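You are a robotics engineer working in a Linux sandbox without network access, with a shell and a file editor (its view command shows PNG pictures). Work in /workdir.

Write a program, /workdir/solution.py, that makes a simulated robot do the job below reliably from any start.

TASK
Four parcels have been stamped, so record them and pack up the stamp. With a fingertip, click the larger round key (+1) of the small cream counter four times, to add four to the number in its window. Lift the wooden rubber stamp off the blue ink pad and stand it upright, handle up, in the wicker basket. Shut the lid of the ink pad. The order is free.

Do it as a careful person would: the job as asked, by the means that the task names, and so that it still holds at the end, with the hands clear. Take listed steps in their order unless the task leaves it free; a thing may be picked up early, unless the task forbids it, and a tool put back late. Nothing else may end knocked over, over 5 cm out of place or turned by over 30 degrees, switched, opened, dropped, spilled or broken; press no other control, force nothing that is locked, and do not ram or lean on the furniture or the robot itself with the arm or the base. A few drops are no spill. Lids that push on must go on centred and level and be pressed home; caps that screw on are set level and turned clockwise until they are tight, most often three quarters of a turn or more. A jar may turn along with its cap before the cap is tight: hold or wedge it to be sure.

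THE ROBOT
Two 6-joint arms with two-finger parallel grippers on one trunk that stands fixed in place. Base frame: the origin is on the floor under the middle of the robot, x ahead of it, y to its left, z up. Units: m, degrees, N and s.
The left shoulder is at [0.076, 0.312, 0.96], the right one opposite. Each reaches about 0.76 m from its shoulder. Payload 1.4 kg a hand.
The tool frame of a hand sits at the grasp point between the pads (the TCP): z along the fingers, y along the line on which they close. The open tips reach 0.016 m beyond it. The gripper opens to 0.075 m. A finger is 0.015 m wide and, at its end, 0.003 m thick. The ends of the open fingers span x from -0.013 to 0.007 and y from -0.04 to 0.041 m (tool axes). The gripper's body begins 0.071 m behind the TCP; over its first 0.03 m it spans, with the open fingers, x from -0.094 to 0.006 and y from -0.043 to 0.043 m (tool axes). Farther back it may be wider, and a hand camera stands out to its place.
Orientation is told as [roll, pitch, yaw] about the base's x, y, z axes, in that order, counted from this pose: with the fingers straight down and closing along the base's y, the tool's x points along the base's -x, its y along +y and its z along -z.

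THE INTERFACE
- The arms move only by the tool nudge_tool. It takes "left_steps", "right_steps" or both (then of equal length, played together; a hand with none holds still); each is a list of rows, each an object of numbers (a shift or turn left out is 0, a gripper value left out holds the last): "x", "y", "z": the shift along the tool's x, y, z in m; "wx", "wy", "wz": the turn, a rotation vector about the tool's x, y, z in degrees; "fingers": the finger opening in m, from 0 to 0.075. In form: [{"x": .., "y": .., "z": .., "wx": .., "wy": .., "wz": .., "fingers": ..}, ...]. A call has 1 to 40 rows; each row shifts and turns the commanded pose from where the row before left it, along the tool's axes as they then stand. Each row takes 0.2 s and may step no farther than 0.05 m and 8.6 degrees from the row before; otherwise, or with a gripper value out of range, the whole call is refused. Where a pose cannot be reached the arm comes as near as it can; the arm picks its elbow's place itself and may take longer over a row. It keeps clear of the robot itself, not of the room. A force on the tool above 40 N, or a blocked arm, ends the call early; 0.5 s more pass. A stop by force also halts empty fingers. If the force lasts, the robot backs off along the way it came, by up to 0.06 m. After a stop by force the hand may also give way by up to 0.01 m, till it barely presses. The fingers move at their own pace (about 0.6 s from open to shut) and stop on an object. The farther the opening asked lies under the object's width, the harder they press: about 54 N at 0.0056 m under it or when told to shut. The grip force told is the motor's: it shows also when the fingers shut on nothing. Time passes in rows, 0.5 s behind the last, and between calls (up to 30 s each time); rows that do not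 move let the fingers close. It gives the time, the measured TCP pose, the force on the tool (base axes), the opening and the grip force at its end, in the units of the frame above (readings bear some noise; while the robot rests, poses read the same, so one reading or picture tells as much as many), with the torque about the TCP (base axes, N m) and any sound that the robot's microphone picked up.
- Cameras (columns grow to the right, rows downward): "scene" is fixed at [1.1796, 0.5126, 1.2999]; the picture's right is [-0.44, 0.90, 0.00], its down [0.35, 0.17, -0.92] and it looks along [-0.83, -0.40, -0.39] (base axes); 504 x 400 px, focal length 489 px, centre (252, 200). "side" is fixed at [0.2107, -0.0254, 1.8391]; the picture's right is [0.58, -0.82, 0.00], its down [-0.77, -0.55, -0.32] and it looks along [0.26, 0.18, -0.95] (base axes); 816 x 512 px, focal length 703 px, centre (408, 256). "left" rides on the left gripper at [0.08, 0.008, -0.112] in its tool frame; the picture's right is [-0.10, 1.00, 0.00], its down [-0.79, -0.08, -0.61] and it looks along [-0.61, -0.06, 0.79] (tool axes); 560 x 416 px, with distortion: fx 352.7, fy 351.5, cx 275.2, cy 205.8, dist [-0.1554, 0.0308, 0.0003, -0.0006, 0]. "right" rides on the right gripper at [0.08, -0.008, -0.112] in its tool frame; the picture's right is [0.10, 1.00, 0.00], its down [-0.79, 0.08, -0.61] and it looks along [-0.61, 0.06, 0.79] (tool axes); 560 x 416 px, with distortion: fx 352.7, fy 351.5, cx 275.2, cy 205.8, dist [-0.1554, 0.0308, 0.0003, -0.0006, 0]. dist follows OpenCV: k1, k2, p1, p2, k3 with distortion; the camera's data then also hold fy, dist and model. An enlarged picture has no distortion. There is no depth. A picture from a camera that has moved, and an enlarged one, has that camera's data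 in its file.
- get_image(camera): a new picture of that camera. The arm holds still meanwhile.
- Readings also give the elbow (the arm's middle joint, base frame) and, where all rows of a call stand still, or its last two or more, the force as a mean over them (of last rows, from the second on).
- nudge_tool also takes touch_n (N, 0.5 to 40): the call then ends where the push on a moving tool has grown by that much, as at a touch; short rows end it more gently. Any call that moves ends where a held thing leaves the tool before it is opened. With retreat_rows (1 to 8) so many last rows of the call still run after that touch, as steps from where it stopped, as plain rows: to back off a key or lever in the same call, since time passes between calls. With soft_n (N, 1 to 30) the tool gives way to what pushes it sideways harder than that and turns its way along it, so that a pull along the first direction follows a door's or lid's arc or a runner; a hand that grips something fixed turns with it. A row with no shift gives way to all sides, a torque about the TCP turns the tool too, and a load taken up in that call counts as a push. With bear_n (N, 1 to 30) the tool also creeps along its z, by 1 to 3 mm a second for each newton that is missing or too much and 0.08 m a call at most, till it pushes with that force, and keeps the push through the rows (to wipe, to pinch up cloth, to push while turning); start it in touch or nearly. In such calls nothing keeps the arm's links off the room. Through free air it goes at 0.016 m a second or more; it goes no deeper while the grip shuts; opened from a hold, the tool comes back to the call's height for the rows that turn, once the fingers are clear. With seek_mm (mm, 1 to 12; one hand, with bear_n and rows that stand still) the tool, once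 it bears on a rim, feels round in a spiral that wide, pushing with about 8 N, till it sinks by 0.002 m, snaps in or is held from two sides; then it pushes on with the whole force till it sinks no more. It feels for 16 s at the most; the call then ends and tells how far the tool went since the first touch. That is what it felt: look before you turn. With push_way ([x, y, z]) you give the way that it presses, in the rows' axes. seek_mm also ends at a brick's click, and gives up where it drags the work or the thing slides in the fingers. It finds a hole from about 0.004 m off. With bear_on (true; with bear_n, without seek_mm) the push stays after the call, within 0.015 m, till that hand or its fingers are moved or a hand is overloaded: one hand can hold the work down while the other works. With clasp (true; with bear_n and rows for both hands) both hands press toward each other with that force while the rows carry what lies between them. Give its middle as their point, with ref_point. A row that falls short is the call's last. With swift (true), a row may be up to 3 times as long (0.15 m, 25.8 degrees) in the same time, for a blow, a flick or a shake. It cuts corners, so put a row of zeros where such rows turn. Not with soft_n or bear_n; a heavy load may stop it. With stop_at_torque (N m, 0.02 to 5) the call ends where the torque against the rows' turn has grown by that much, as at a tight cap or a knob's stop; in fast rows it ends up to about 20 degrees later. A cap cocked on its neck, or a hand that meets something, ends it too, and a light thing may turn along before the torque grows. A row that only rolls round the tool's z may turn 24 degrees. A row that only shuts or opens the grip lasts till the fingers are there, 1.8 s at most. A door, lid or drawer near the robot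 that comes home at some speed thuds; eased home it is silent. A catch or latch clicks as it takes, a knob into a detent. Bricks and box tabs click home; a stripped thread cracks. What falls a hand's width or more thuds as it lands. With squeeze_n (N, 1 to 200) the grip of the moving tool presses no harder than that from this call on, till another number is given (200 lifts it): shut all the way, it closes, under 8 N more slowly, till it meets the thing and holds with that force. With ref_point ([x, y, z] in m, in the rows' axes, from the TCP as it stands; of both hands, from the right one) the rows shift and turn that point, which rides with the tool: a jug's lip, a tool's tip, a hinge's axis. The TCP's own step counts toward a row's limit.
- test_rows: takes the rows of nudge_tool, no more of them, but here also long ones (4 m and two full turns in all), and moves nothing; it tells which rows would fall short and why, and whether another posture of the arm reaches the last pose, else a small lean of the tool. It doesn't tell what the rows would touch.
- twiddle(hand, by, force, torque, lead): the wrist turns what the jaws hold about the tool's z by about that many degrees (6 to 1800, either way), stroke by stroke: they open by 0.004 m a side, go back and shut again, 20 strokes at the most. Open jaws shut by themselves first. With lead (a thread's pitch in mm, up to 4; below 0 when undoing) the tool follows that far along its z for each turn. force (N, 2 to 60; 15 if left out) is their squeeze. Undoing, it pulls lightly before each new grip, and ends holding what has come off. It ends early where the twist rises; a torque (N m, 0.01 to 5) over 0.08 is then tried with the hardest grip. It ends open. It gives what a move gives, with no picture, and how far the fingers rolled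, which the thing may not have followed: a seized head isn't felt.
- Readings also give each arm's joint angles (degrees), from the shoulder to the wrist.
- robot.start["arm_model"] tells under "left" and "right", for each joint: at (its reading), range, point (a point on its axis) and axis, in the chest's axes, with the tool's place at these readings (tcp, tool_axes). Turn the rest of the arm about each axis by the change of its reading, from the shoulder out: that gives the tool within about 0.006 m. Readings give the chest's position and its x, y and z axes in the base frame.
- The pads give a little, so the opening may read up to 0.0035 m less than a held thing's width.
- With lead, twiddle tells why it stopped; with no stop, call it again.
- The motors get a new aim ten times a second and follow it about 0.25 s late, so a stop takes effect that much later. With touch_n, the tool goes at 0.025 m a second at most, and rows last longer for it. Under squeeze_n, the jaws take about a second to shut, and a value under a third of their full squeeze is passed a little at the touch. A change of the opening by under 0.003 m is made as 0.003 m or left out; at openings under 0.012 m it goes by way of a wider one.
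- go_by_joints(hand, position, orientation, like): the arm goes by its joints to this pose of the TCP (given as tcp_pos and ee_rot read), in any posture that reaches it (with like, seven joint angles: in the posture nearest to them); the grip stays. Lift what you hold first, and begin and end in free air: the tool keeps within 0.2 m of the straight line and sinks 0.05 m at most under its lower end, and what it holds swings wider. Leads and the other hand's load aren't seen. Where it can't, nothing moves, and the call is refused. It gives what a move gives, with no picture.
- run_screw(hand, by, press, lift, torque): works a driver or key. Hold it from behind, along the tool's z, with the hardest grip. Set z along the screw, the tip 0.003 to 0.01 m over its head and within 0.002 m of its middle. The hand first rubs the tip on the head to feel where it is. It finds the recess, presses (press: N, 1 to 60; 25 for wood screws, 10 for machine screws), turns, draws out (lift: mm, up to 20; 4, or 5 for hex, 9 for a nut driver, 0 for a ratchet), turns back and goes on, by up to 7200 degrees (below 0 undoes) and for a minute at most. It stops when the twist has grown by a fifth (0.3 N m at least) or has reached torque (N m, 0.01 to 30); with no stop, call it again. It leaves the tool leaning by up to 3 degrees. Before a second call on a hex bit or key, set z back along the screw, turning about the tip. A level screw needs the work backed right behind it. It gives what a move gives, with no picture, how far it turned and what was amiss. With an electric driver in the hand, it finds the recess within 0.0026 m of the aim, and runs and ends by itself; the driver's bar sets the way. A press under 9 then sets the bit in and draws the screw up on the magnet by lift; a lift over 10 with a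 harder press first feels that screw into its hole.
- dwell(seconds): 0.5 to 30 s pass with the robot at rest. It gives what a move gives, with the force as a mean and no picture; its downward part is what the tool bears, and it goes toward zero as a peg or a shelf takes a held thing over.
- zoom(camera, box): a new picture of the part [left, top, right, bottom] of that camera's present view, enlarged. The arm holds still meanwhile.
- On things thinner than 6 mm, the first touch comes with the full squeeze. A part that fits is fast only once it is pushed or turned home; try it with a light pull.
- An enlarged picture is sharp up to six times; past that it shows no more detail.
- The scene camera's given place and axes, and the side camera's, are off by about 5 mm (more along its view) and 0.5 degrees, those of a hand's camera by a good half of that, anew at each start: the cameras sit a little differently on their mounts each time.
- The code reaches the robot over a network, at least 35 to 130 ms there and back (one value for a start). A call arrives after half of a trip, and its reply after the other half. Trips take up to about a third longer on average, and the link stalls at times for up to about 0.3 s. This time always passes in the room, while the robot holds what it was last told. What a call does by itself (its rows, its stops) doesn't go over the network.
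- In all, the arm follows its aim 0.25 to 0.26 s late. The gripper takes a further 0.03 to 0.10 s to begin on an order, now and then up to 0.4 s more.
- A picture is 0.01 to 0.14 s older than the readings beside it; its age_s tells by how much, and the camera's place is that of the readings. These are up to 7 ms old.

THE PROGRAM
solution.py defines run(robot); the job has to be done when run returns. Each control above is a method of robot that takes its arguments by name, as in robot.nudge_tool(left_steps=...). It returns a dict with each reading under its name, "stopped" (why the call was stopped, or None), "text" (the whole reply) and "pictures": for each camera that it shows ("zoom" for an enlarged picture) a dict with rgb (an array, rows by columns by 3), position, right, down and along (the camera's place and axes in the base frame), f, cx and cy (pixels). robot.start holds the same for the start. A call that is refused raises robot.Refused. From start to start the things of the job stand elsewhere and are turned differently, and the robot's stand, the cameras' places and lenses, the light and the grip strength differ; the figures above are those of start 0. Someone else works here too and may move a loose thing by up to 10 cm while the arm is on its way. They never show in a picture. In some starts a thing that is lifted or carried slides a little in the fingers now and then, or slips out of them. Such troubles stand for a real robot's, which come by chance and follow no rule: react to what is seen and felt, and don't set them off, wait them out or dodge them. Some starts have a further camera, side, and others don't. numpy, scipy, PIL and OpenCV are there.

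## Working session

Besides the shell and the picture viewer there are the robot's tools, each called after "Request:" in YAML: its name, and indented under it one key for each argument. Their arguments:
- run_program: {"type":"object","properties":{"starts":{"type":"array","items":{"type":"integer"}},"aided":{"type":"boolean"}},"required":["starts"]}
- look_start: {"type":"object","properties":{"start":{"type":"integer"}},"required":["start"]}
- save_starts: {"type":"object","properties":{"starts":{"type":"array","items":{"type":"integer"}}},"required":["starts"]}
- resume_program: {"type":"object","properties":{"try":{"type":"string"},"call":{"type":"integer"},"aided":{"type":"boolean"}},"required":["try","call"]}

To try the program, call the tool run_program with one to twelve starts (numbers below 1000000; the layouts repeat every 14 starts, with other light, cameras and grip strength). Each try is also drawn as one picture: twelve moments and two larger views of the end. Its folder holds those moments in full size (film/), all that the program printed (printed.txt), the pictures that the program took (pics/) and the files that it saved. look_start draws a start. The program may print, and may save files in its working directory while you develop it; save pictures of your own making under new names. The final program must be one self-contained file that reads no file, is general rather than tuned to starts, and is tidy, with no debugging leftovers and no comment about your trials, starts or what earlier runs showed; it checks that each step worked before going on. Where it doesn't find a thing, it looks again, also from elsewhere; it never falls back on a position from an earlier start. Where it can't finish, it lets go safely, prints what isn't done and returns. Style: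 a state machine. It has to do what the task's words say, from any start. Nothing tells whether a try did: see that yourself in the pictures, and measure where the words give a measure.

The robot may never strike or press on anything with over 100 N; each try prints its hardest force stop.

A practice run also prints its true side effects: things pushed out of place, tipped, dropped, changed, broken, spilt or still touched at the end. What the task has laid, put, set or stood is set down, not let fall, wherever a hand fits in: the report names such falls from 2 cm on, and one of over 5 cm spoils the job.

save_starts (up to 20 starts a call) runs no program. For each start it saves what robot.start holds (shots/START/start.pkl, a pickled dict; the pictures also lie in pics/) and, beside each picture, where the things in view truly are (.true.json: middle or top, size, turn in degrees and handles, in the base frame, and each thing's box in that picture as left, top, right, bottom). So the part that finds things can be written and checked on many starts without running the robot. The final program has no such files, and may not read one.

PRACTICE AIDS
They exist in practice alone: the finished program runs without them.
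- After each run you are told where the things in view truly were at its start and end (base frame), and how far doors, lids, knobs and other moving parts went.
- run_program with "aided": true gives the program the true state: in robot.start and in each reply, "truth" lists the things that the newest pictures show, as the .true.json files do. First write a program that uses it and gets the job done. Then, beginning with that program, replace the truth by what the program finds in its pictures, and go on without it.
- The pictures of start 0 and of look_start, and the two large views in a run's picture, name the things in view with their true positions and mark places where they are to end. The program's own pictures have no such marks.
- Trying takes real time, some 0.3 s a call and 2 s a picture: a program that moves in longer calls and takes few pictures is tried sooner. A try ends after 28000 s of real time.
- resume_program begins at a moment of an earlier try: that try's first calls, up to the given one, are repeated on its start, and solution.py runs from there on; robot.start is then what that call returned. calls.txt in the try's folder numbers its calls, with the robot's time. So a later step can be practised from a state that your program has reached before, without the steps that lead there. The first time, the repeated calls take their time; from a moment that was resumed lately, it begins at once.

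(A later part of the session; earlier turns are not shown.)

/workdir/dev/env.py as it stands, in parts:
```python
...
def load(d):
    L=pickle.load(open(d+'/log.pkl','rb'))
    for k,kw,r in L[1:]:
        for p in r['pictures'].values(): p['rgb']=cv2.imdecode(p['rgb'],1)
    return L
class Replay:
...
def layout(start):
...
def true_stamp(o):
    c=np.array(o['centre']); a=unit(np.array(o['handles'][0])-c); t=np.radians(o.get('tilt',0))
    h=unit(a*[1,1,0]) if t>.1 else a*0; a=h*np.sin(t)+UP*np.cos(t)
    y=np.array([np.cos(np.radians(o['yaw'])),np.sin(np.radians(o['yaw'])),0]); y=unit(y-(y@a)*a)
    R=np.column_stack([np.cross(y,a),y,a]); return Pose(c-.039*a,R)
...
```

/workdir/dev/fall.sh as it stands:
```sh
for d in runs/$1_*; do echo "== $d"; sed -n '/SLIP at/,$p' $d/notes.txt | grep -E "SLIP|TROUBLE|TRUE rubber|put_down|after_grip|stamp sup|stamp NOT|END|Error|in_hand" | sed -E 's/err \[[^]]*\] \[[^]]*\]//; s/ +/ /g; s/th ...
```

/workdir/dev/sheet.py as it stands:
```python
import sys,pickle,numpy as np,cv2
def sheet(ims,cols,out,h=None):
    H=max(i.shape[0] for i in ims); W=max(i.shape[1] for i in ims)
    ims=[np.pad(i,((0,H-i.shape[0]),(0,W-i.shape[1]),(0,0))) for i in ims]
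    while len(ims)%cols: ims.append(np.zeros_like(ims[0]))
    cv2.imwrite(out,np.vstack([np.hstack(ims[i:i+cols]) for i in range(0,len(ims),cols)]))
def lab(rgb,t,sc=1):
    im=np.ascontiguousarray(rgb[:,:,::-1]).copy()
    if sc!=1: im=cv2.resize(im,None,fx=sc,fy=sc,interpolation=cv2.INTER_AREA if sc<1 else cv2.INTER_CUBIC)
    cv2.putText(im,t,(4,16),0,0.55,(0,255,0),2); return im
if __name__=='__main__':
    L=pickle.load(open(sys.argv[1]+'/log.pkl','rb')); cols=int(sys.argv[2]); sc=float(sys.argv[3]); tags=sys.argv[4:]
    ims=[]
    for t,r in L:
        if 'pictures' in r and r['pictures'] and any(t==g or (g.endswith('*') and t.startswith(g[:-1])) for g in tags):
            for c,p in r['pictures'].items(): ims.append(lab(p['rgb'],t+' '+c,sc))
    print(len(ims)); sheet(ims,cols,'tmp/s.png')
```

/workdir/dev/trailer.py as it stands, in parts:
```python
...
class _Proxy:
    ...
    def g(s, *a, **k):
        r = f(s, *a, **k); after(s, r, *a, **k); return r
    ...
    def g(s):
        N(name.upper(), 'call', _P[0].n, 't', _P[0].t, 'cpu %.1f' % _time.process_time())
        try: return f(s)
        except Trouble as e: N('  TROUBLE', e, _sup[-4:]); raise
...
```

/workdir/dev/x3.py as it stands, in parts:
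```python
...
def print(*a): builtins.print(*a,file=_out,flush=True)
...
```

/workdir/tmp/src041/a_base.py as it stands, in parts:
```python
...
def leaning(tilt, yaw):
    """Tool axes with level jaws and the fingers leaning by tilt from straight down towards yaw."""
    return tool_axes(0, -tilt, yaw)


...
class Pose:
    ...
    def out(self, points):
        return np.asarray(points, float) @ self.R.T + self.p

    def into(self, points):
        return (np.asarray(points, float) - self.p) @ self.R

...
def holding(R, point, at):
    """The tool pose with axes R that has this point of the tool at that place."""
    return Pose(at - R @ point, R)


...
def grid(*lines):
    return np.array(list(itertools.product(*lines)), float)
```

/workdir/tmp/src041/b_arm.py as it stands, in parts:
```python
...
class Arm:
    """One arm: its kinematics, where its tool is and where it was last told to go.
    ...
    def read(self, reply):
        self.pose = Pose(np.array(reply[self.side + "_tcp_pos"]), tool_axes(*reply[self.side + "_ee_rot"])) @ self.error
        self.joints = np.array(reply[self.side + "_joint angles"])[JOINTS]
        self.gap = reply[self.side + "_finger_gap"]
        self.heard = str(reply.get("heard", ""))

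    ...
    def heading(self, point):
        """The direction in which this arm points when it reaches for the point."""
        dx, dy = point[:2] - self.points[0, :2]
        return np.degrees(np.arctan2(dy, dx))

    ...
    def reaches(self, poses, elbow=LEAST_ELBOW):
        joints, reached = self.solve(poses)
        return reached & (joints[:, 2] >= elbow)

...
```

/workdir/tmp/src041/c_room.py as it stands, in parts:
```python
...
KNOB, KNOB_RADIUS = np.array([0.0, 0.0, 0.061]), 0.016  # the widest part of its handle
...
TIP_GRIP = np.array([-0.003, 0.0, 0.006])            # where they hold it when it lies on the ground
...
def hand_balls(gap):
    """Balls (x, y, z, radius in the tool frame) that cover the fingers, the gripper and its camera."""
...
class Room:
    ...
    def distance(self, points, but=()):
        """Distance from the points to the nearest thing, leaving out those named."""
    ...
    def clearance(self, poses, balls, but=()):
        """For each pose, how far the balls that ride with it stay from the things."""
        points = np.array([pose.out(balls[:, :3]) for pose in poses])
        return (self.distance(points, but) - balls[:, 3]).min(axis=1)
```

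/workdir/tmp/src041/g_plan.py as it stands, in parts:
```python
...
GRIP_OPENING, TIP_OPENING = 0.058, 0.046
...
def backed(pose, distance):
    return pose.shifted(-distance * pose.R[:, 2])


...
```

Request:
run_program:
  starts: [0,2,3,4,7,8,11,12]
  aided: true

```text
start 0: the program ran to its end; ended at 170 s after 96 calls; force stops 0; side effects: stamp tipped; stamp was dropped, not set down; rubber stamp was let fall 6 cm into its place; picture: runs/042_start0/film.png
truly, at the start (base frame, m): row key of the counter middle [0.542, 0.208, 0.8], slid to -0.0 (shut 0.0, open 0.002); rubber stamp middle [0.582, 0.03, 0.831], turned -90.0 degrees; work basket top [0.576, -0.178, 0.788], turned 96.0 degrees; lid of the ink pad middle [0.633, 0.03, 0.822], turned to 105.1 degrees (shut 0.0, open 180.0); work basket middle [0.576, -0.178, 0.83], turned 96.0 degrees; ink pad middle [0.582, 0.03, 0.786], turned -90.0 degrees
truly, at the end (base frame, m): row key of the counter middle [0.542, 0.208, 0.8], slid to -0.0 (shut 0.0, open 0.002); rubber stamp middle [0.602, -0.123, 0.811], turned 81.0 degrees; work basket top [0.576, -0.177, 0.788], turned 96.0 degrees; lid of the ink pad middle [0.633, 0.03, 0.822], turned to 105.1 degrees (shut 0.0, open 180.0); zero key of the counter middle [0.536, 0.184, 0.8], slid to -0.0 (shut 0.0, open 0.002); row counter middle [0.56, 0.2, 0.79], turned -90.0 degrees; work basket middle [0.576, -0.177, 0.83], turned 96.0 degrees
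truly, parts that move: row key of the counter slides from 0 (shut) to 2 (open) mm: -0 at the start, -0 to -0 on the way, -0 at the end; lid of the ink pad turns from 0 (shut) to 180 (open) degrees: 105.1 at the start, 105.1 to 105.1 on the way, 105.1 at the end; zero key of the counter slides from 0 (shut) to 2 (open) mm: -0 at the start, -0 to -0 on the way, -0 at the end
SET_STAMP: own drop
GRIP_STAMP: there is no way for the hand to stand the fallen stamp up
GRIP_STAMP: there is no way for the hand to stand the fallen stamp up
GRIP_STAMP: there is no way for the hand to stand the fallen stamp up
GRIP_STAMP: there is no way for the hand to stand the fallen stamp up
GRIP_STAMP: there is no way for the hand to stand the fallen stamp up
GRIP_STAMP: there is no way for the hand to stand the fallen stamp up
GRIP_STAMP: there is no way for the hand to stand the fallen stamp up
Not done: the stamp does not stand in the basket; the lid of the ink pad is not shut; 0 instead of 4 have been added to the counter.

start 2: the program ran to its end; ended at 90 s after 54 calls; force stops 0; side effects: none; picture: runs/042_start2/film.png
truly, at the start (base frame, m): row key of the counter middle [0.442, 0.258, 0.8], slid to -0.0 (shut 0.0, open 0.002); rubber stamp middle [0.43, -0.104, 0.831], turned -90.0 degrees; work basket top [0.442, -0.358, 0.788], turned -143.0 degrees; lid of the ink pad middle [0.481, -0.104, 0.822], turned to 105.1 degrees (shut 0.0, open 180.0); zero key of the counter middle [0.436, 0.234, 0.8], slid to -0.0 (shut 0.0, open 0.002); row counter middle [0.46, 0.25, 0.79], turned -90.0 degrees; ink pad middle [0.43, -0.104, 0.786], turned -90.0 degrees; work basket middle [0.442, -0.358, 0.83], turned -143.0 degrees
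truly, at the end (base frame, m): row key of the counter middle [0.442, 0.258, 0.8], slid to -0.0 (shut 0.0, open 0.002); rubber stamp middle [0.44, -0.357, 0.827], turned -139.0 degrees; work basket top [0.442, -0.358, 0.788], turned -143.0 degrees; lid of the ink pad middle [0.481, -0.105, 0.822], turned to 105.1 degrees (shut 0.0, open 180.0); work basket middle [0.442, -0.358, 0.83], turned -143.0 degrees; zero key of the counter middle [0.436, 0.234, 0.8], slid to -0.0 (shut 0.0, open 0.002); row counter middle [0.46, 0.25, 0.79], turned -90.0 degrees; ink pad middle [0.43, -0.105, 0.786], turned -90.0 degrees; lever of the button press middle [0.643, 0.632, 1.087], turned to -0.0 degrees (shut 0.0, open 62.0)
truly, parts that move: row key of the counter slides from 0 (shut) to 2 (open) mm: -0 at the start, -0 to -0 on the way, -0 at the end; lid of the ink pad turns from 0 (shut) to 180 (open) degrees: 105.1 at the start, 105.1 to 105.1 on the way, 105.1 at the end; zero key of the counter slides from 0 (shut) to 2 (open) mm: -0 at the start, -0 to -0 on the way, -0 at the end; lever of the button press turns from 0 (shut) to 62 (open) degrees: -0 at the start, -0 to -0 on the way, -0 at the end; kitchen scale tare button slides from 0 (shut) to 2 (open) mm: -0 at the start, -0 to -0 on the way, -0 at the end
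SET_STAMP: own drop
Not done: the lid of the ink pad is not shut; 0 instead of 4 have been added to the counter.

start 3: the program ran to its end; ended at 112 s after 71 calls; force stops 0; side effects: none; picture: runs/042_start3/film.png
truly, at the start (base frame, m): row key of the counter middle [0.442, 0.208, 0.8], slid to -0.0 (shut 0.0, open 0.002); rubber stamp middle [0.509, 0.03, 0.831], turned -90.0 degrees; work basket top [0.462, -0.176, 0.788], turned -152.0 degrees; lid of the ink pad middle [0.56, 0.03, 0.822], turned to 105.1 degrees (shut 0.0, open 180.0); work basket middle [0.462, -0.176, 0.83], turned -152.0 degrees; ink pad middle [0.509, 0.03, 0.786], turned -90.0 degrees; zero key of the counter middle [0.436, 0.184, 0.8], slid to -0.0 (shut 0.0, open 0.002); lever of the button press middle [0.643, 0.582, 1.087], turned to -0.0 degrees (shut 0.0, open 62.0); row counter middle [0.46, 0.2, 0.79], turned -90.0 degrees
truly, at the end (base frame, m): row key of the counter middle [0.442, 0.208, 0.8], slid to -0.0 (shut 0.0, open 0.002); rubber stamp middle [0.462, -0.167, 0.827], turned -154.0 degrees; work basket top [0.463, -0.175, 0.788], turned -151.0 degrees; lid of the ink pad middle [0.56, 0.03, 0.822], turned to 105.1 degrees (shut 0.0, open 180.0); zero key of the counter middle [0.436, 0.184, 0.8], slid to -0.0 (shut 0.0, open 0.002); work basket middle [0.463, -0.175, 0.83], turned -151.0 degrees; row counter middle [0.46, 0.2, 0.79], turned -90.0 degrees; lever of the button press middle [0.643, 0.582, 1.087], turned to -0.0 degrees (shut 0.0, open 62.0)
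truly, parts that move: row key of the counter slides from 0 (shut) to 2 (open) mm: -0 at the start, -0 to -0 on the way, -0 at the end; lid of the ink pad turns from 0 (shut) to 180 (open) degrees: 105.1 at the start, 105.1 to 105.1 on the way, 105.1 at the end; zero key of the counter slides from 0 (shut) to 2 (open) mm: -0 at the start, -0 to -0 on the way, -0 at the end; lever of the button press turns from 0 (shut) to 62 (open) degrees: -0 at the start, -0 to -0 on the way, -0 at the end
SET_STAMP: own drop
Not done: the lid of the ink pad is not shut; 0 instead of 4 have been added to the counter.

start 4: the program ran to its end; ended at 273 s after 129 calls; force stops 0; side effects: rubber stamp was let fall 4 cm into its place; picture: runs/042_start4/film.png
truly, at the start (base frame, m): row key of the counter middle [0.492, 0.258, 0.8], slid to -0.0 (shut 0.0, open 0.002); rubber stamp middle [0.48, 0.029, 0.831], turned -90.0 degrees; work basket top [0.556, -0.191, 0.788], turned 2.0 degrees; lid of the ink pad middle [0.531, 0.029, 0.822], turned to 105.1 degrees (shut 0.0, open 180.0); ink pad middle [0.48, 0.029, 0.786], turned -90.0 degrees; work basket middle [0.556, -0.191, 0.83], turned 2.0 degrees; zero key of the counter middle [0.486, 0.234, 0.8], slid to -0.0 (shut 0.0, open 0.002); row counter middle [0.51, 0.25, 0.79], turned -90.0 degrees
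truly, at the end (base frame, m): row key of the counter middle [0.492, 0.258, 0.8], slid to -0.0 (shut 0.0, open 0.002); rubber stamp middle [0.577, -0.163, 0.827], turned -125.0 degrees; work basket top [0.553, -0.183, 0.788], turned 0.0 degrees; lid of the ink pad middle [0.531, 0.029, 0.822], turned to 105.1 degrees (shut 0.0, open 180.0); row counter middle [0.51, 0.25, 0.79], turned -90.0 degrees; work basket middle [0.553, -0.183, 0.83], turned 0.0 degrees
truly, parts that move: row key of the counter slides from 0 (shut) to 2 (open) mm: -0 at the start, -0 to -0 on the way, -0 at the end; lid of the ink pad turns from 0 (shut) to 180 (open) degrees: 105.1 at the start, 105.1 to 105.1 on the way, 105.1 at the end; zero key of the counter slides from 0 (shut) to 2 (open) mm: -0 at the start, -0 to -0 on the way, -0 at the end; kitchen scale tare button slides from 0 (shut) to 2 (open) mm: -0 at the start, -0 to -0 on the way, -0 at the end
SET_STAMP: own drop
GRIP_STAMP: a pose lies out of the right hand's reach
GRIP_STAMP: the stamp has moved
GRIP_STAMP: the stamp has moved
GRIP_STAMP: the stamp has moved
GRIP_STAMP: the stamp has moved
GRIP_STAMP: the stamp has moved
GRIP_STAMP: the stamp has moved
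Not done: the lid of the ink pad is not shut; 0 instead of 4 have been added to the counter.

start 7: the program ran to its end; ended at 95 s after 55 calls; force stops 0; side effects: none; picture: runs/042_start7/film.png
truly, at the start (base frame, m): row key of the counter middle [0.442, 0.258, 0.8], slid to -0.0 (shut 0.0, open 0.002); rubber stamp middle [0.43, -0.016, 0.831], turned -90.0 degrees; work basket top [0.427, -0.334, 0.788], turned 94.0 degrees; lid of the ink pad middle [0.481, -0.016, 0.822], turned to 105.1 degrees (shut 0.0, open 180.0); work basket middle [0.427, -0.334, 0.83], turned 94.0 degrees; ink pad middle [0.43, -0.016, 0.786], turned -90.0 degrees; zero key of the counter middle [0.436, 0.234, 0.8], slid to -0.0 (shut 0.0, open 0.002); row counter middle [0.46, 0.25, 0.79], turned -90.0 degrees
truly, at the end (base frame, m): row key of the counter middle [0.442, 0.258, 0.8], slid to -0.0 (shut 0.0, open 0.002); rubber stamp middle [0.425, -0.337, 0.827], turned -160.0 degrees; work basket top [0.427, -0.334, 0.788], turned 94.0 degrees; lid of the ink pad middle [0.481, -0.017, 0.822], turned to 105.2 degrees (shut 0.0, open 180.0); work basket middle [0.427, -0.334, 0.83], turned 94.0 degrees; zero key of the counter middle [0.436, 0.234, 0.8], slid to -0.0 (shut 0.0, open 0.002); row counter middle [0.46, 0.25, 0.79], turned -90.0 degrees
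truly, parts that move: row key of the counter slides from 0 (shut) to 2 (open) mm: -0 at the start, -0 to -0 on the way, -0 at the end; lid of the ink pad turns from 0 (shut) to 180 (open) degrees: 105.1 at the start, 105.1 to 105.2 on the way, 105.2 at the end; zero key of the counter slides from 0 (shut) to 2 (open) mm: -0 at the start, -0 to -0 on the way, -0 at the end; kitchen scale tare button slides from 0 (shut) to 2 (open) mm: -0 at the start, -0 to -0 on the way, -0 at the end
SET_STAMP: own drop
Not done: the lid of the ink pad is not shut; 0 instead of 4 have been added to the counter.

start 8: the program ran to its end; ended at 213 s after 97 calls; force stops 0; side effects: stamp tipped; stamp was dropped, not set down; rubber stamp was let fall 6 cm into its place; picture: runs/042_start8/film.png
truly, at the start (base frame, m): row key of the counter middle [0.492, 0.208, 0.8], slid to -0.0 (shut 0.0, open 0.002); rubber stamp middle [0.48, -0.125, 0.831], turned -90.0 degrees; work basket top [0.513, -0.512, 0.788], turned 110.0 degrees; lid of the ink pad middle [0.531, -0.125, 0.822], turned to 105.1 degrees (shut 0.0, open 180.0); zero key of the counter middle [0.486, 0.184, 0.8], slid to -0.0 (shut 0.0, open 0.002); row counter middle [0.51, 0.2, 0.79], turned -90.0 degrees; ink pad middle [0.48, -0.125, 0.786], turned -90.0 degrees; work basket middle [0.513, -0.512, 0.83], turned 110.0 degrees
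truly, at the end (base frame, m): row key of the counter middle [0.492, 0.208, 0.8], slid to -0.0 (shut 0.0, open 0.002); rubber stamp middle [0.529, -0.551, 0.804], turned -126.0 degrees; work basket top [0.513, -0.513, 0.788], turned 110.0 degrees; lid of the ink pad middle [0.531, -0.125, 0.822], turned to 105.1 degrees (shut 0.0, open 180.0); work basket middle [0.513, -0.513, 0.83], turned 110.0 degrees; zero key of the counter middle [0.486, 0.184, 0.8], slid to -0.0 (shut 0.0, open 0.002); row counter middle [0.51, 0.2, 0.79], turned -90.0 degrees; ink pad middle [0.48, -0.125, 0.786], turned -90.0 degrees
truly, parts that move: row key of the counter slides from 0 (shut) to 2 (open) mm: -0 at the start, -0 to -0 on the way, -0 at the end; lid of the ink pad turns from 0 (shut) to 180 (open) degrees: 105.1 at the start, 105.1 to 105.1 on the way, 105.1 at the end; zero key of the counter slides from 0 (shut) to 2 (open) mm: -0 at the start, -0 to -0 on the way, -0 at the end; kitchen scale tare button slides from 0 (shut) to 2 (open) mm: -0 at the start, -0 to -0 on the way, -0 at the end
SET_STAMP: own drop
GRIP_STAMP: there is no way for the hand to stand the fallen stamp up
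GRIP_STAMP: there is no way for the hand to stand the fallen stamp up
GRIP_STAMP: there is no way for the hand to stand the fallen stamp up
GRIP_STAMP: there is no way for the hand to stand the fallen stamp up
GRIP_STAMP: there is no way for the hand to stand the fallen stamp up
GRIP_STAMP: there is no way for the hand to stand the fallen stamp up
GRIP_STAMP: there is no way for the hand to stand the fallen stamp up
Not done: the stamp does not stand in the basket; the lid of the ink pad is not shut; 0 instead of 4 have been added to the counter.

start 11: the program ran to its end; ended at 104 s after 63 calls; force stops 0; side effects: none; picture: runs/042_start11/film.png
truly, at the start (base frame, m): row key of the counter middle [0.542, 0.158, 0.8], slid to -0.0 (shut 0.0, open 0.002); rubber stamp middle [0.53, 0.053, 0.831], turned -90.0 degrees; work basket top [0.628, -0.212, 0.788], turned -80.0 degrees; lid of the ink pad middle [0.581, 0.053, 0.822], turned to 105.1 degrees (shut 0.0, open 180.0); ink pad middle [0.53, 0.053, 0.786], turned -90.0 degrees; zero key of the counter middle [0.536, 0.134, 0.8], slid to -0.0 (shut 0.0, open 0.002); work basket middle [0.628, -0.212, 0.83], turned -80.0 degrees
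truly, at the end (base frame, m): row key of the counter middle [0.542, 0.158, 0.8], slid to -0.0 (shut 0.0, open 0.002); rubber stamp middle [0.618, -0.209, 0.827], turned -81.0 degrees; work basket top [0.628, -0.212, 0.788], turned -80.0 degrees; lid of the ink pad middle [0.581, 0.053, 0.822], turned to 105.1 degrees (shut 0.0, open 180.0); zero key of the counter middle [0.536, 0.134, 0.8], slid to -0.0 (shut 0.0, open 0.002); work basket middle [0.628, -0.212, 0.83], turned -80.0 degrees; row counter middle [0.56, 0.15, 0.79], turned -90.0 degrees
truly, parts that move: row key of the counter slides from 0 (shut) to 2 (open) mm: -0 at the start, -0 to -0 on the way, -0 at the end; lid of the ink pad turns from 0 (shut) to 180 (open) degrees: 105.1 at the start, 105.1 to 105.1 on the way, 105.1 at the end; zero key of the counter slides from 0 (shut) to 2 (open) mm: -0 at the start, -0 to -0 on the way, -0 at the end; kitchen scale tare button slides from 0 (shut) to 2 (open) mm: -0 at the start, -0 to -0 on the way, -0 at the end
SET_STAMP: own drop
Not done: the lid of the ink pad is not shut; 0 instead of 4 have been added to the counter.

start 12: the program ran to its end; ended at 120 s after 84 calls; force stops 0; side effects: stamp was dropped, not set down; rubber stamp was let fall 5 cm into its place; picture: runs/042_start12/film.png
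truly, at the start (base frame, m): row key of the counter middle [0.542, 0.258, 0.8], slid to -0.0 (shut 0.0, open 0.002); rubber stamp middle [0.53, 0.012, 0.831], turned -90.0 degrees; work basket top [0.599, -0.292, 0.788], turned 124.0 degrees; lid of the ink pad middle [0.581, 0.012, 0.822], turned to 105.1 degrees (shut 0.0, open 180.0); ink pad middle [0.53, 0.012, 0.786], turned -90.0 degrees; work basket middle [0.599, -0.292, 0.83], turned 124.0 degrees; zero key of the counter middle [0.536, 0.234, 0.8], slid to -0.0 (shut 0.0, open 0.002); row counter middle [0.56, 0.25, 0.79], turned -90.0 degrees
truly, at the end (base frame, m): row key of the counter middle [0.542, 0.258, 0.8], slid to -0.0 (shut 0.0, open 0.002); rubber stamp middle [0.598, -0.293, 0.827], turned -67.0 degrees; work basket top [0.6, -0.291, 0.788], turned 124.0 degrees; lid of the ink pad middle [0.581, 0.012, 0.822], turned to 105.2 degrees (shut 0.0, open 180.0); zero key of the counter middle [0.536, 0.234, 0.8], slid to -0.0 (shut 0.0, open 0.002); work basket middle [0.6, -0.291, 0.83], turned 124.0 degrees; row counter middle [0.56, 0.25, 0.79], turned -90.0 degrees
truly, parts that move: row key of the counter slides from 0 (shut) to 2 (open) mm: -0 at the start, -0 to -0 on the way, -0 at the end; lid of the ink pad turns from 0 (shut) to 180 (open) degrees: 105.1 at the start, 105.1 to 105.2 on the way, 105.2 at the end; zero key of the counter slides from 0 (shut) to 2 (open) mm: -0 at the start, -0 to -0 on the way, -0 at the end; kitchen scale tare button slides from 0 (shut) to 2 (open) mm: -0 at the start, -0 to -0 on the way, -0 at the end
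SET_STAMP: own drop
Not done: the lid of the ink pad is not shut; 0 instead of 4 have been added to the counter.
```

```bash
cd /workdir; bash dev/fall.sh 042 14 | cut -c1-100
```

```text
== runs/042_start0
 SLIP at [ 602.8 -190.7 890.1]
 (1 x not seen)
 34 r stamp sup 0.78 [ 597.6 -159.6 823.7] yaw 174 tilt 102 grip-knob [ 7.2 -50.1 -144. ]
 36 r stamp sup 0.88 [ 600.1 -155.2 824.1] yaw 171 tilt 105 grip-knob [ -0.2 -17.2 -142.9]
 TROUBLE there is no way for the hand to stand the fallen stamp up []
 (1 x not seen)
 44 r stamp sup 0.92 [ 597.4 -159.7 823.4] yaw 170 tilt 106 grip-knob [ -8.2 -12.8 -138.4]
 TROUBLE there is no way for the hand to stand the fallen stamp up []
 50 r stamp sup 0.97 [ 590.8 -159.1 823. ] yaw 169 tilt 107 grip-knob [ -55. 122.5 -128.9]
 52 r stamp sup 0.89 [ 597.5 -161.4 822.8] yaw 170 tilt 107 grip-knob [ 1.9 -13.1 -141. ]
 TROUBLE there is no way for the hand to stand the fallen stamp up []
 58 r stamp sup 1.03 [ 586. -159.7 821.8] yaw 171 tilt 105 grip-knob [ -52.8 121.5 -121.7]
 60 r stamp sup 0.92 [ 596.2 -160.3 823. ] yaw 170 tilt 106 grip-knob [ 8.5 -10.7 -136.4]
 TROUBLE there is no way for the hand to stand the fallen stamp up []
== runs/042_start11
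 SLIP at [ 632.2 -223.6 896.8]
 (1 x not seen)
 36 r stamp sup 0.87 [ 648.4 -244.4 788. ] yaw -5 tilt 0 grip-knob [ -12.1 -8.7 -105.1]
 38 r stamp sup 0.94 [ 651. -244.4 788. ] yaw -8 tilt 0 grip-knob [ -4.1 -1.3 -60.1]
 44 r stamp sup 0.83 [ 652.1 -247.8 788. ] yaw -8 tilt 0 grip-knob [ 1.1 2.7 -3.2]
 46 r stamp sup 0.87 [ 651.6 -248.2 788. ] yaw -8 tilt 0 grip-knob [ 0.1 0.4 -1.2]
 TRUE  [0.645, -0.246, 0.955] -101.0 12 
 in_hand moved 6.2 mm 4.9 deg
 after_grip CARRY_STAMP psi 35
 TRUE  [0.535, -0.229, 0.958] -83.0 4 
 in_hand moved 3.2 mm 4.4 deg
 TRUE  [0.618, -0.211, 0.903] -81.0 2 
 TRUE  [0.618, -0.21, 0.843] -81.0 1 
 TRUE  [0.615, -0.211, 0.842] -81.0 1 
== runs/042_start12
 SLIP at [ 604.2 -297.1 895.5]
 (1 x not seen)
 42 r stamp sup 0.79 [ 608.9 -303.9 788. ] yaw 4 tilt 0 grip-knob [ -18.8 -3.4 -102.3]
 44 r stamp sup 0.75 [ 613.3 -300.2 788. ] yaw 2 tilt 0 grip-knob [ -0.2 -4.3 -59.6]
 50 r stamp sup 0.79 [ 617.2 -301.8 788. ] yaw -2 tilt 0 grip-knob [ 1.7 1.3 -3.1]
 56 r stamp sup 0.85 [ 617.5 -302.8 788. ] yaw -6 tilt 0 grip-knob [-3.5 1.8 -3.8]
 62 r stamp sup 0.84 [ 617.4 -303.9 788. ] yaw -7 tilt 0 grip-knob [-4.4 1.1 -4.3]
 68 r stamp sup 0.85 [ 618.5 -304. 788. ] yaw -8 tilt 0 grip-knob [-1.5 -0.3 -3.9]
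 TRUE  [0.611, -0.303, 0.833] -98.0 0 
 TRUE  [0.613, -0.303, 0.959] -98.0 11 
 in_hand moved 5.3 mm 4.9 deg
 after_grip CARRY_STAMP psi 23
 TRUE  [0.542, -0.324, 0.958] -68.0 2 
 in_hand moved 0.8 mm 3.2 deg
== runs/042_start2
 SLIP at [ 438.1 -338.7 887.6]
 (1 x not seen)
 32 r stamp sup 0.98 [ 444.5 -315.5 788. ] yaw -62 tilt 0 grip-knob [ -10.7 -2.4 -100.4]
 34 r stamp sup 1.08 [ 445.2 -310. 788. ] yaw -62 tilt 0 grip-knob [ -6.3 -2.4 -54.2]
 36 r stamp sup 0.79 [ 445.9 -314.2 788. ] yaw -62 tilt 0 grip-knob [ 3.9 3.4 -1.1]
 39 r stamp sup 0.83 [ 444.2 -312.4 788. ] yaw -62 tilt 0 grip-knob [-2.1 1.2 1.5]
 TRUE  [0.443, -0.312, 0.956] -147.0 1 
 in_hand moved 0.5 mm 4.9 deg
 after_grip CARRY_STAMP psi 13
 TRUE  [0.419, -0.338, 0.96] -139.0 3 
 in_hand moved 0.5 mm 0.6 deg
 TRUE  [0.443, -0.359, 0.901] -139.0 2 
 TRUE  [0.443, -0.358, 0.845] -139.0 3 
 put_down lean 0 tool tilt 13 yaw 141
== runs/042_start3
 SLIP at [ 477.9 -147.5 905.5]
 (1 x not seen)
 41 r stamp sup 0.93 [ 487.4 -138. 788. ] yaw -49 tilt 0 grip-knob [ -19.7 -1.1 -101.2]
 45 r stamp sup 1.00 [ 493.2 -133.8 788. ] yaw -48 tilt 0 grip-knob [ 1. -4.1 -54.5]
 51 r stamp sup 0.87 [ 491.9 -134. 788. ] yaw -48 tilt 0 grip-knob [-2.6 1.6 1.4]
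 56 r stamp sup 0.87 [ 491.8 -132.8 788. ] yaw -47 tilt 0 grip-knob [-0.4 -2.1 1.4]
 TRUE  [0.487, -0.132, 0.968] -144.0 1 
 in_hand moved 0.7 mm 2.0 deg
 after_grip CARRY_STAMP psi 14
 TRUE  [0.419, -0.155, 0.961] -153.0 2 
 in_hand moved 0.1 mm 1.9 deg
 TRUE  [0.463, -0.165, 0.904] -154.0 1 
 TRUE  [0.463, -0.167, 0.847] -154.0 0 
 put_down lean 0 tool tilt 15 yaw 168
== runs/042_start4
 SLIP at [ 584.9 -189.4 881.1]
 32 r stamp sup 0.82 [ 604.9 -186.3 788. ] yaw -38 tilt 0 grip-knob [ -19.7 227.9 -108. ]
 34 r stamp sup 1.01 [ 597. -172.4 788. ] yaw -34 tilt 0 grip-knob [ -4.4 -11.6 -109.3]
 36 r stamp sup 0.77 [ 595.9 -162.7 788. ] yaw -32 tilt 0 grip-knob [ 4. -10.1 -55.2]
 TRUE  [0.577, -0.163, 0.827] -125.0 0 
 43 r stamp sup 0.83 [ 607.6 -144.3 788. ] yaw -35 tilt 0 grip-knob [ 10.6 -8.8 -16.8]
 TROUBLE a pose lies out of the right hand's reach []
 (1 x not seen)
 53 r stamp sup 0.91 [ 590.6 -168.1 788. ] yaw 142 tilt 0 grip-knob [-17.6 24.3 -93.5]
 55 r stamp sup 0.84 [ 605.9 -137.1 788. ] yaw 145 tilt 0 grip-knob [ 18.6 -10.9 -74.3]
 TROUBLE the stamp has moved []
 (1 x not seen)
 63 r stamp sup 0.92 [ 591.4 -167.5 788. ] yaw 142 tilt 0 grip-knob [-17.4 30.5 -93.2]
 65 r stamp sup 0.95 [ 595.9 -166.6 788. ] yaw 144 tilt 0 grip-knob [ 8.8 3.2 -101.3]
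== runs/042_start7
 SLIP at [ 419.2 -321.6 895.6]
 (1 x not seen)
 36 r stamp sup 0.92 [ 447.2 -299.3 788. ] yaw -34 tilt 0 grip-knob [ 4. -4.3 -108. ]
 38 r stamp sup 0.88 [ 447.9 -296.8 788. ] yaw -34 tilt 0 grip-knob [ -0.4 -2.4 -57.6]
 40 r stamp sup 0.88 [ 450. -294.9 788. ] yaw -33 tilt 0 grip-knob [ 0.9 0.3 -1.3]
 TRUE  [0.445, -0.297, 0.959] -121.0 1 
 in_hand failed
 after_grip CARRY_STAMP psi 16
 TRUE  [0.387, -0.327, 0.965] -159.0 4 
 in_hand moved 1.0 mm 3.6 deg
 TRUE  [0.426, -0.336, 0.902] -160.0 2 
 TRUE  [0.425, -0.336, 0.849] -160.0 2 
 put_down lean 0 tool tilt 15 yaw 174
 TRUE  [0.424, -0.336, 0.831] -160.0 2 
== runs/042_start8
 SLIP at [ 502.4 -502.9 888.3]
 (1 x not seen)
 36 r stamp sup 0.91 [ 492.8 -538.1 803.6] yaw -42 tilt 89 grip-knob [ 40.6 19.9 -165. ]
 38 r stamp sup 0.92 [ 488.3 -537.5 804.2] yaw -21 tilt 89 grip-knob [ 12.5 5.7 -130.3]
 TROUBLE there is no way for the hand to stand the fallen stamp up []
 (1 x not seen)
 46 r stamp sup 0.93 [ 490.2 -538.8 803.9] yaw 11 tilt 89 grip-knob [ 16.6 3. -133.5]
 TROUBLE there is no way for the hand to stand the fallen stamp up []
 (1 x not seen)
 54 r stamp sup 0.97 [ 492.7 -539.2 803.8] yaw -8 tilt 88 grip-knob [ 19. 2.9 -134.8]
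 TROUBLE there is no way for the hand to stand the fallen stamp up []
 (1 x not seen)
 62 r stamp sup 0.92 [ 492.2 -541.3 804.2] yaw 6 tilt 88 grip-knob [ 14.7 2.6 -133.8]
 TROUBLE there is no way for the hand to stand the fallen stamp up []
```

```bash
cd /workdir && tail -22 runs/042_start12/notes.txt | cut -c1-110; cat dev/r2.py; cat > dev/z1.py <<'E'
exec(open('dev/env.py').read())
for k in (0,8):
    L=load(f'runs/042_start{k}'); arm=Arm(Replay(L),'right'); room=layout(k); st=room.stamp=true_stamp(L[-1][2]['T']['rubber stamp'])
    turns = [st.R @ leaning(*a) for a in grid(np.arange(-140, 141, 10), np.arange(0, 360, 10))]
    poses = [holding(R, TIP_GRIP, st.out(KNOB)) for R in turns if R[2, 2] < -0.5]
    space = np.min([room.clearance([backed(p, b) for p in poses], hand_balls(TIP_OPENING), ["stamp"]) for b in (0, 0.025)], axis=0)
    reach=arm.reaches(poses,25.); eyes=np.array([p.out(arm.mount.p) for p in poses])
    vis=room.distance(np.linspace(eyes, st.out(KNOB/2),30),["stamp"]).min(axis=0)>0
    psi=np.degrees(np.arccos([-p.R[:,2]@st.R[:,2] for p in poses]))
    print(k,'axis',st.R[:,2],'knob in basket',room.basket.into(st.out(KNOB))*1000,'heading',arm.heading(st.p))
    for lo in range(30,140,20):
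        m=(psi>=lo-1)&(psi<lo+19); print('  psi',lo,*['%4.0f'%(1000*space[g].max()) if g.any() else '   -' for g in (m,m&reach,m&reach&vis)])
E
python3 dev/z1.py
```

```text
   in_hand moved 5.3 mm 4.9 deg
  71 hold knob [-8.7 -0.  -1.3] axis [-22.5  -0.9 -52.7] gap 0.0294 sups []
   after_grip CARRY_STAMP psi 23
CARRY_STAMP call 71 t 98.5 cpu 14.9
   spot [0. 0. 8.] yaw 27 space 31
   TRUE rubber stamp [0.542, -0.324, 0.958] -68.0 2 
   in_hand moved 0.8 mm 3.2 deg
  73 hold knob [-8.  -0.  -1.6] axis [-21.    0.1 -53.3] gap 0.0294 sups []
  73 r basket sup 0.77 [ 608.4 -286.7  780. ] yaw 128   err [-1.1 -0.  -2.8] [-0.3 -1.8  0.3] 
SET_STAMP call 73 t 101.2 cpu 15.5
   spot [0. 0. 8.] yaw 25 space 34
   TRUE rubber stamp [0.598, -0.294, 0.904] -67.0 4 
   TRUE rubber stamp [0.595, -0.294, 0.843] -67.0 0 
   TRUE rubber stamp [0.598, -0.294, 0.852] -67.0 1 
   put_down lean 0 tool tilt 22 yaw -149
   TRUE rubber stamp [0.597, -0.294, 0.831] -67.0 1 
   TRUE rubber stamp [0.598, -0.293, 0.827] -67.0 1 
CHECK_STAMP call 81 t 113.2 cpu 15.6
  83 r stamp sup 0.91 [ 604.2 -293.4  788. ] yaw 26 tilt 0  err [-1.1 -0.  -2.7] [ 0.3 -1.   0. ] grip-knob [ 
  83 r basket sup 0.90 [ 602.1 -290.6  780. ] yaw 129   err [-1.1 -0.  -2.7] [ 0.3 -1.   0. ] 
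PARK call 83 t 115.4 cpu 16.1
END call 84 t 119.7 cpu 16.1
exec(open('dev/env.py').read())
s=shot(SHOTS[0]); rb=type('R',(),{'start':s})
arms=[Arm(rb,'left'),Arm(rb,'right')]
def case(i):
    rng=np.random.default_rng(i); room=layout(i%14); inb=i%2==0 if False else rng.random()<.5
    for _ in range(3000):
        az=rng.uniform(0,360); inc=rng.uniform(35,90) if inb and rng.random()<.4 else 90
        c=room.basket.out(rng.uniform(-.06,.06,3)) if inb else room.pad.p+rng.uniform(0,.7)*(room.basket.p-room.pad.p)+rng.normal(size=3)*.04
        R=turn('z',az)@turn('y',inc); st=room.resting(Pose(c-R@(KNOB/2),R))
        d=room.distance(st.out(STAMP_POINTS),['stamp','table']).min()
        if d>0 and (room.ground(c)[0]=='basket')==inb and (inc==90 or room.distance(st.out(KNOB)[None],['stamp','table'])[0]<.021): break
    else: return None
    room.stamp=st; out=[]
    for arm in sorted(arms,key=lambda a:max(np.linalg.norm((p-a.points[0])[:2]) for p in (c,room.basket.p))):
        t=time.time()
        try:
            g=plan_rescue(arm,room); hold=g.inverse()@st; d,sp=plan_righting(arm,room,hold,righting_spots(room,st.out(KNOB)))
            psi=np.degrees(np.arctan2(-hold.R[0,2],-hold.R[2,2]))
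            out.append((1,round(psi),round((d@hold).tilt),round(sp*1000),round(time.time()-t,1)))
        except Trouble: out.append((0,))
        if len(out)==1: rel=round(wrap(az-arm.heading(c))); rho=round(np.linalg.norm((c-arm.points[0])[:2]),2)
        if out[-1][0]: break
    return inb,round(inc),rel,rho,out
if __name__=='__main__':
    with Pool(2) as p: R=[r for r in p.map(case,range(int(sys.argv[1]))) if r]
    for inb in (0,1):
        Q=[r for r in R if r[0]==inb]; print('basket' if inb else 'table',len(Q),'first arm',sum(r[4][0][0] for r in Q),'either',sum(r[4][-1][0] for r in Q),'leans',np.bincount([r[4][-1][2]//10 for r in Q if r[4][-1][0]]))
        print('  fails',sorted((r[2],float(r[3]),r[1]) for r in Q if not r[4][0][0]))
    print([r[4][-1][1:] for r in R if r[4][-1][0]][:30])
0 axis [ 0.14  0.95 -0.29] knob in basket [ 72.38 -36.74  24.57] heading 14.626864088322462
  psi 30    -    -    -
  psi 50  -17    -    -
  psi 70  -14  -18  -18
  psi 90  -11  -11  -21
  psi 110  -11  -11  -11
  psi 130  -10  -10  -10
8 axis [ 0.79 -0.61  0.02] knob in basket [-60.65 -13.55  24.38] heading -27.427968912927135
  psi 30  -14    -    -
  psi 50  -18    -    -
  psi 70   -6    -    -
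  psi 90    2    -    -
  psi 110   -1  -12  -12
  psi 130  -19  -19  -25
```

```bash
cd /workdir; cat src/*.py dev/trailer.py dev/resume2_mode.py > solution.py
```

```text
(no output)
```

Request:
resume_program:
  try: "039_start540851"
  call: 32
  aided: true

```text
start 540851: the program ran to its end; ended at 266 s after 144 calls; force stops 0; side effects: none; picture: runs/043_start540851/film.png
truly, at the start (base frame, m): row key of the counter middle [0.442, 0.208, 0.8], slid to -0.0 (shut 0.0, open 0.002); rubber stamp middle [0.509, 0.03, 0.831], turned -90.0 degrees; work basket top [0.462, -0.176, 0.788], turned -152.0 degrees; lid of the ink pad middle [0.56, 0.03, 0.822], turned to 105.1 degrees (shut 0.0, open 180.0); work basket middle [0.462, -0.176, 0.83], turned -152.0 degrees; ink pad middle [0.509, 0.03, 0.786], turned -90.0 degrees; zero key of the counter middle [0.436, 0.184, 0.8], slid to -0.0 (shut 0.0, open 0.002); lever of the button press middle [0.643, 0.582, 1.087], turned to -0.0 degrees (shut 0.0, open 62.0); row counter middle [0.46, 0.2, 0.79], turned -90.0 degrees
truly, at the end (base frame, m): row key of the counter middle [0.441, 0.208, 0.8], slid to -0.0 (shut 0.0, open 0.002); rubber stamp middle [0.462, -0.17, 0.827], turned 48.0 degrees; work basket top [0.462, -0.176, 0.788], turned -152.0 degrees; lid of the ink pad middle [0.509, 0.031, 0.795], turned to -0.0 degrees (shut 0.0, open 180.0); zero key of the counter middle [0.435, 0.184, 0.8], slid to -0.0 (shut 0.0, open 0.002); work basket middle [0.462, -0.176, 0.83], turned -152.0 degrees; row counter middle [0.459, 0.2, 0.79], turned -90.0 degrees; lever of the button press middle [0.643, 0.582, 1.087], turned to -0.0 degrees (shut 0.0, open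 62.0)
truly, parts that move: row key of the counter slides from 0 (shut) to 2 (open) mm: -0 at the start, -0 to 1.2 on the way, -0 at the end; lid of the ink pad turns from 0 (shut) to 180 (open) degrees: 105.1 at the start, -0 to 105.1 on the way, -0 at the end; zero key of the counter slides from 0 (shut) to 2 (open) mm: -0 at the start, -0 to -0 on the way, -0 at the end; lever of the button press turns from 0 (shut) to 62 (open) degrees: -0 at the start, -0 to -0 on the way, -0 at the end; kitchen scale tare button slides from 0 (shut) to 2 (open) mm: -0 at the start, -0 to -0 on the way, -0 at the end
Done.
```

```bash
cd /workdir && sed -n '/FIND_STAMP/,/CHECK_LID/p' runs/043_start540851/notes.txt | grep -E "TROUBLE|TRUE|stamp sup|stamp NOT|^[A-Z]|in_hand" | sed -E 's/err \[[^]]*\] \[[^]]*\]//; s/ +/ /g; s/NOT SEEN.*/-/; s/ t [0-9.]+ cpu.*//' | cut -c1-100 | head -70; cat src/*.py dev/trailer.py dev/resume_mode.py > solution.py
```

```text
FIND_STAMP call 11
 13 stamp -
CHECK_STAMP call 13
 15 r stamp sup 0.88 [ 466. -177.4 795.5] yaw 145 tilt 53 grip-knob [ -24.3 -51.2 -115.6]
 17 r stamp sup 0.91 [ 469.6 -172.7 799.1] yaw 143 tilt 51 grip-knob [ -6.9 -20. -106.9]
GRIP_STAMP call 17
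 19 r stamp sup 0.92 [ 463.4 -183.2 798.6] yaw 144 tilt 51 grip-knob [ 2.2 12.9 -63.5]
 23 r stamp sup 1.05 [ 461.1 -181.5 798.8] yaw 144 tilt 50 grip-knob [-4.7 1.1 -9.7]
 26 r stamp sup 1.08 [ 454.8 -180.9 798.5] yaw 144 tilt 49 grip-knob [-5.5 2.9 -8.6]
 29 r stamp sup 0.92 [ 456.4 -179.3 798.8] yaw 144 tilt 49 grip-knob [ -2.5 -2.7 -11.6]
 TRUE rubber stamp [0.43, -0.157, 0.821] -127.0 54 
 TRUE rubber stamp [0.429, -0.157, 0.948] -128.0 53 
 in_hand moved 2.8 mm 4.2 deg
RIGHT_STAMP call 32
 TRUE rubber stamp [0.518, -0.024, 0.949] 70.0 22 
 TRUE rubber stamp [0.514, 0.025, 0.888] 88.0 2 
 TRUE rubber stamp [0.514, 0.024, 0.853] 88.0 2 
 TRUE rubber stamp [0.513, 0.023, 0.837] 88.0 2 
 TRUE rubber stamp [0.513, 0.022, 0.832] 88.0 2 
FIND_BASKET call 42
FIND_STAMP call 44
 46 r stamp sup 0.94 [511.4 32.2 792. ] yaw 3 tilt 0 grip-knob [ 25. 8.4 -101.3]
GRIP_STAMP call 46
 48 r stamp sup 0.88 [512.5 30.4 792. ] yaw 5 tilt 0 grip-knob [ -2. 3.5 -53. ]
 50 r stamp sup 0.83 [517.3 27.5 792. ] yaw 4 tilt 0 grip-knob [ 1.7 4. -1.2]
 52 r stamp sup 0.83 [516.9 26.6 792. ] yaw 4 tilt 0 grip-knob [ 0. 1.1 -1.1]
 TRUE rubber stamp [0.517, 0.024, 0.952] 88.0 9 
 in_hand moved 0.8 mm 0.6 deg
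CARRY_STAMP call 55
 TRUE rubber stamp [0.402, -0.148, 0.963] 49.0 0 
 in_hand moved 0.6 mm 1.3 deg
SET_STAMP call 57
 TRUE rubber stamp [0.461, -0.169, 0.904] 48.0 2 
 TRUE rubber stamp [0.461, -0.17, 0.848] 48.0 2 
 TRUE rubber stamp [0.461, -0.17, 0.832] 48.0 2 
 TRUE rubber stamp [0.461, -0.17, 0.828] 48.0 2 
CHECK_STAMP call 64
 66 r stamp sup 0.97 [ 457.6 -165. 788. ] yaw -36 tilt 0 grip-knob [ -7.1 -6.5 -106. ]
CHECK_LID call 66
```

Request:
resume_program:
  try: "028_start5603"
  call: 28
  aided: true

```text
start 5603: the program ran to its end; ended at 390 s after 205 calls; force stops 0; side effects: none; picture: runs/044_start5603/film.png
truly, at the start (base frame, m): row key of the counter middle [0.442, 0.208, 0.8], slid to -0.0 (shut 0.0, open 0.002); rubber stamp middle [0.509, 0.03, 0.831], turned -90.0 degrees; work basket top [0.462, -0.176, 0.788], turned -152.0 degrees; lid of the ink pad middle [0.56, 0.03, 0.822], turned to 105.1 degrees (shut 0.0, open 180.0); zero key of the counter middle [0.436, 0.184, 0.8], slid to -0.0 (shut 0.0, open 0.002); row counter middle [0.46, 0.2, 0.79], turned -90.0 degrees; work basket middle [0.462, -0.176, 0.83], turned -152.0 degrees; ink pad middle [0.509, 0.03, 0.786], turned -90.0 degrees
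truly, at the end (base frame, m): row key of the counter middle [0.442, 0.208, 0.8], slid to -0.0 (shut 0.0, open 0.002); rubber stamp middle [0.432, -0.131, 0.827], turned 85.0 degrees; work basket top [0.436, -0.135, 0.788], turned -155.0 degrees; lid of the ink pad middle [0.51, 0.03, 0.795], turned to -0.0 degrees (shut 0.0, open 180.0); zero key of the counter middle [0.436, 0.184, 0.8], slid to -0.0 (shut 0.0, open 0.002); row counter middle [0.46, 0.2, 0.79], turned -90.0 degrees; work basket middle [0.436, -0.135, 0.83], turned -155.0 degrees; lever of the button press middle [0.643, 0.582, 1.087], turned to -0.0 degrees (shut 0.0, open 62.0)
truly, parts that move: row key of the counter slides from 0 (shut) to 2 (open) mm: -0 at the start, -0 to 1.2 on the way, -0 at the end; lid of the ink pad turns from 0 (shut) to 180 (open) degrees: 105.1 at the start, -0 to 105.4 on the way, -0 at the end; zero key of the counter slides from 0 (shut) to 2 (open) mm: -0 at the start, -0 to -0 on the way, -0 at the end; lever of the button press turns from 0 (shut) to 62 (open) degrees: -0 at the start, -0 to -0 on the way, -0 at the end; kitchen scale tare button slides from 0 (shut) to 2 (open) mm: -0 at the start, -0 to -0 on the way, -0 at the end
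GRIP_STAMP: the stamp is not where it was
GRIP_STAMP: there is no way for the hand to stand the fallen stamp up
GRIP_STAMP: there is no way for the hand to stand the fallen stamp up
SHUT_LID: a pose lies out of the left hand's reach
Done.
```

```bash
cd /workdir; sed -n '/FIND_STAMP/,/CHECK_LID/p' runs/044_start5603/notes.txt | grep -E "TROUBLE|TRUE|stamp sup|basket sup|^GRIP|^RIGHT|in_hand" | sed -E 's/err \[[^]]*\] \[[^]]*\]//; s/ +/ /g; s/NOT SEEN.*/-/; s/ t [0-9.]+ cpu.*//; s/rubber stamp/S/' | cut -c1-100 | head -64
```

```text
 23 r stamp sup 0.95 [ 467.3 -161.7 798.9] yaw 146 tilt 48 grip-knob [ -26.9 -45.2 -111.7]
 25 r stamp sup 0.96 [ 471.9 -156.1 799. ] yaw 147 tilt 49 grip-knob [ -4.4 -14.6 -110.5]
 25 r basket sup 0.79 [ 468.3 -167.8 780. ] yaw 36 
GRIP_STAMP call 25
 27 r stamp sup 0.97 [ 463.9 -153.6 800.9] yaw 150 tilt 53 grip-knob [ 5.9 -8. -67.2]
 TRUE S [0.432, -0.136, 0.823] -139.0 50 
 TRUE work basket [0.448, -0.165, 0.83] -160.0 0 
 32 r stamp sup 0.79 [ 453.8 -139.2 797.1] yaw 152 tilt 47 grip-knob [ 14. 6.9 -13. ]
 TRUE S [0.429, -0.136, 0.822] -133.0 52 
 TRUE S [0.428, -0.132, 0.824] -134.0 56 
 TRUE work basket [0.446, -0.159, 0.834] -159.0 3 
 TRUE S [0.427, -0.13, 0.825] -134.0 59 
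 TRUE work basket [0.445, -0.156, 0.837] -159.0 6 
 TRUE S [0.427, -0.125, 0.823] -130.0 55 
 TRUE work basket [0.448, -0.151, 0.832] -155.0 2 
 TRUE S [0.427, -0.122, 0.822] -129.0 53 
 TRUE work basket [0.448, -0.148, 0.83] -154.0 0 
 37 r stamp sup 0.85 [ 449.8 -126.9 803.4] yaw 151 tilt 52 grip-knob [ 10.4 0. -17. ]
 TRUE S [0.421, -0.115, 0.822] -132.0 53 
 TRUE work basket [0.441, -0.141, 0.83] -157.0 0 
 TROUBLE the stamp is not where it was []
 TRUE S [0.416, -0.11, 0.822] -130.0 54 
 TRUE work basket [0.437, -0.135, 0.83] -155.0 0 
 48 r basket sup 0.91 [ 428.5 -120.6 780. ] yaw 33 
 50 r basket sup 0.90 [ 429.4 -116.3 780. ] yaw 31 
 55 l stamp sup 0.63 [ 442.9 -131.8 799.3] yaw 146 tilt 51 grip-knob [ -18.3 13.2 -112.9]
 55 l basket sup 0.90 [ 437. -133.9 780. ] yaw 30 
GRIP_STAMP call 55
 TROUBLE there is no way for the hand to stand the fallen stamp up []
 60 r basket sup 0.89 [ 430.1 -116.1 780. ] yaw 32 
 65 l stamp sup 0.65 [ 442.4 -126.7 798.6] yaw 145 tilt 50 grip-knob [-13.4 2.3 -99. ]
 65 l basket sup 0.90 [ 437.6 -131.5 780. ] yaw 30 
GRIP_STAMP call 65
 TROUBLE there is no way for the hand to stand the fallen stamp up []
 70 r basket sup 0.90 [ 430. -115.6 780. ] yaw 32 
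 78 r stamp sup 0.88 [ 443.7 -113.4 799.9] yaw 146 tilt 51 grip-knob [ 2.5 -22.7 -113.5]
 78 r basket sup 0.88 [ 438.2 -123.8 780. ] yaw 34 
GRIP_STAMP call 78
 80 r stamp sup 0.79 [ 446.5 -126.5 800.8] yaw 142 tilt 54 grip-knob [ 9. 4. -56.6]
 84 r stamp sup 0.74 [ 446.1 -127.3 800.9] yaw 139 tilt 55 grip-knob [ -1.2 2. -11.1]
 TRUE S [0.415, -0.11, 0.949] -131.0 53 
 in_hand moved 0.6 mm 1.1 deg
RIGHT_STAMP call 87
 TRUE S [0.517, -0.027, 0.942] 67.0 37 
 TRUE S [0.521, 0.022, 0.89] 89.0 11 
 TRUE S [0.52, 0.02, 0.855] 89.0 11 
 TRUE S [0.519, 0.019, 0.839] 89.0 11 
 TRUE S [0.52, 0.019, 0.836] 89.0 10 
 TRUE S [0.519, 0.026, 0.831] 89.0 0 
 97 r basket sup 0.85 [ 431.3 -122.2 780. ] yaw 31 
 99 r stamp sup 0.91 [516.2 32.7 792. ] yaw 4 tilt 0 grip-knob [ 16.4 1.4 -103.9]
GRIP_STAMP call 99
 101 r stamp sup 0.89 [518.2 31.3 792. ] yaw 5 tilt 0 grip-knob [ -1.7 2.8 -56.3]
 105 r stamp sup 0.88 [526.1 29.1 792. ] yaw 4 tilt 0 grip-knob [ 3. 5.6 -4. ]
 107 r stamp sup 0.87 [524.5 27.2 792. ] yaw 4 tilt 0 grip-knob [-2.2 -0.5 0.4]
 TRUE S [0.52, 0.026, 0.96] 89.0 10 
 in_hand moved 4.3 mm 3.9 deg
 TRUE S [0.357, -0.153, 0.964] 86.0 3 
 in_hand moved 1.8 mm 0.5 deg
 112 r basket sup 0.91 [ 437.1 -127.6 780. ] yaw 32 
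 TRUE S [0.43, -0.131, 0.902] 85.0 4 
 TRUE S [0.429, -0.132, 0.848] 85.0 3 
 TRUE S [0.43, -0.132, 0.832] 85.0 3 
 TRUE S [0.43, -0.132, 0.828] 85.0 3 
```

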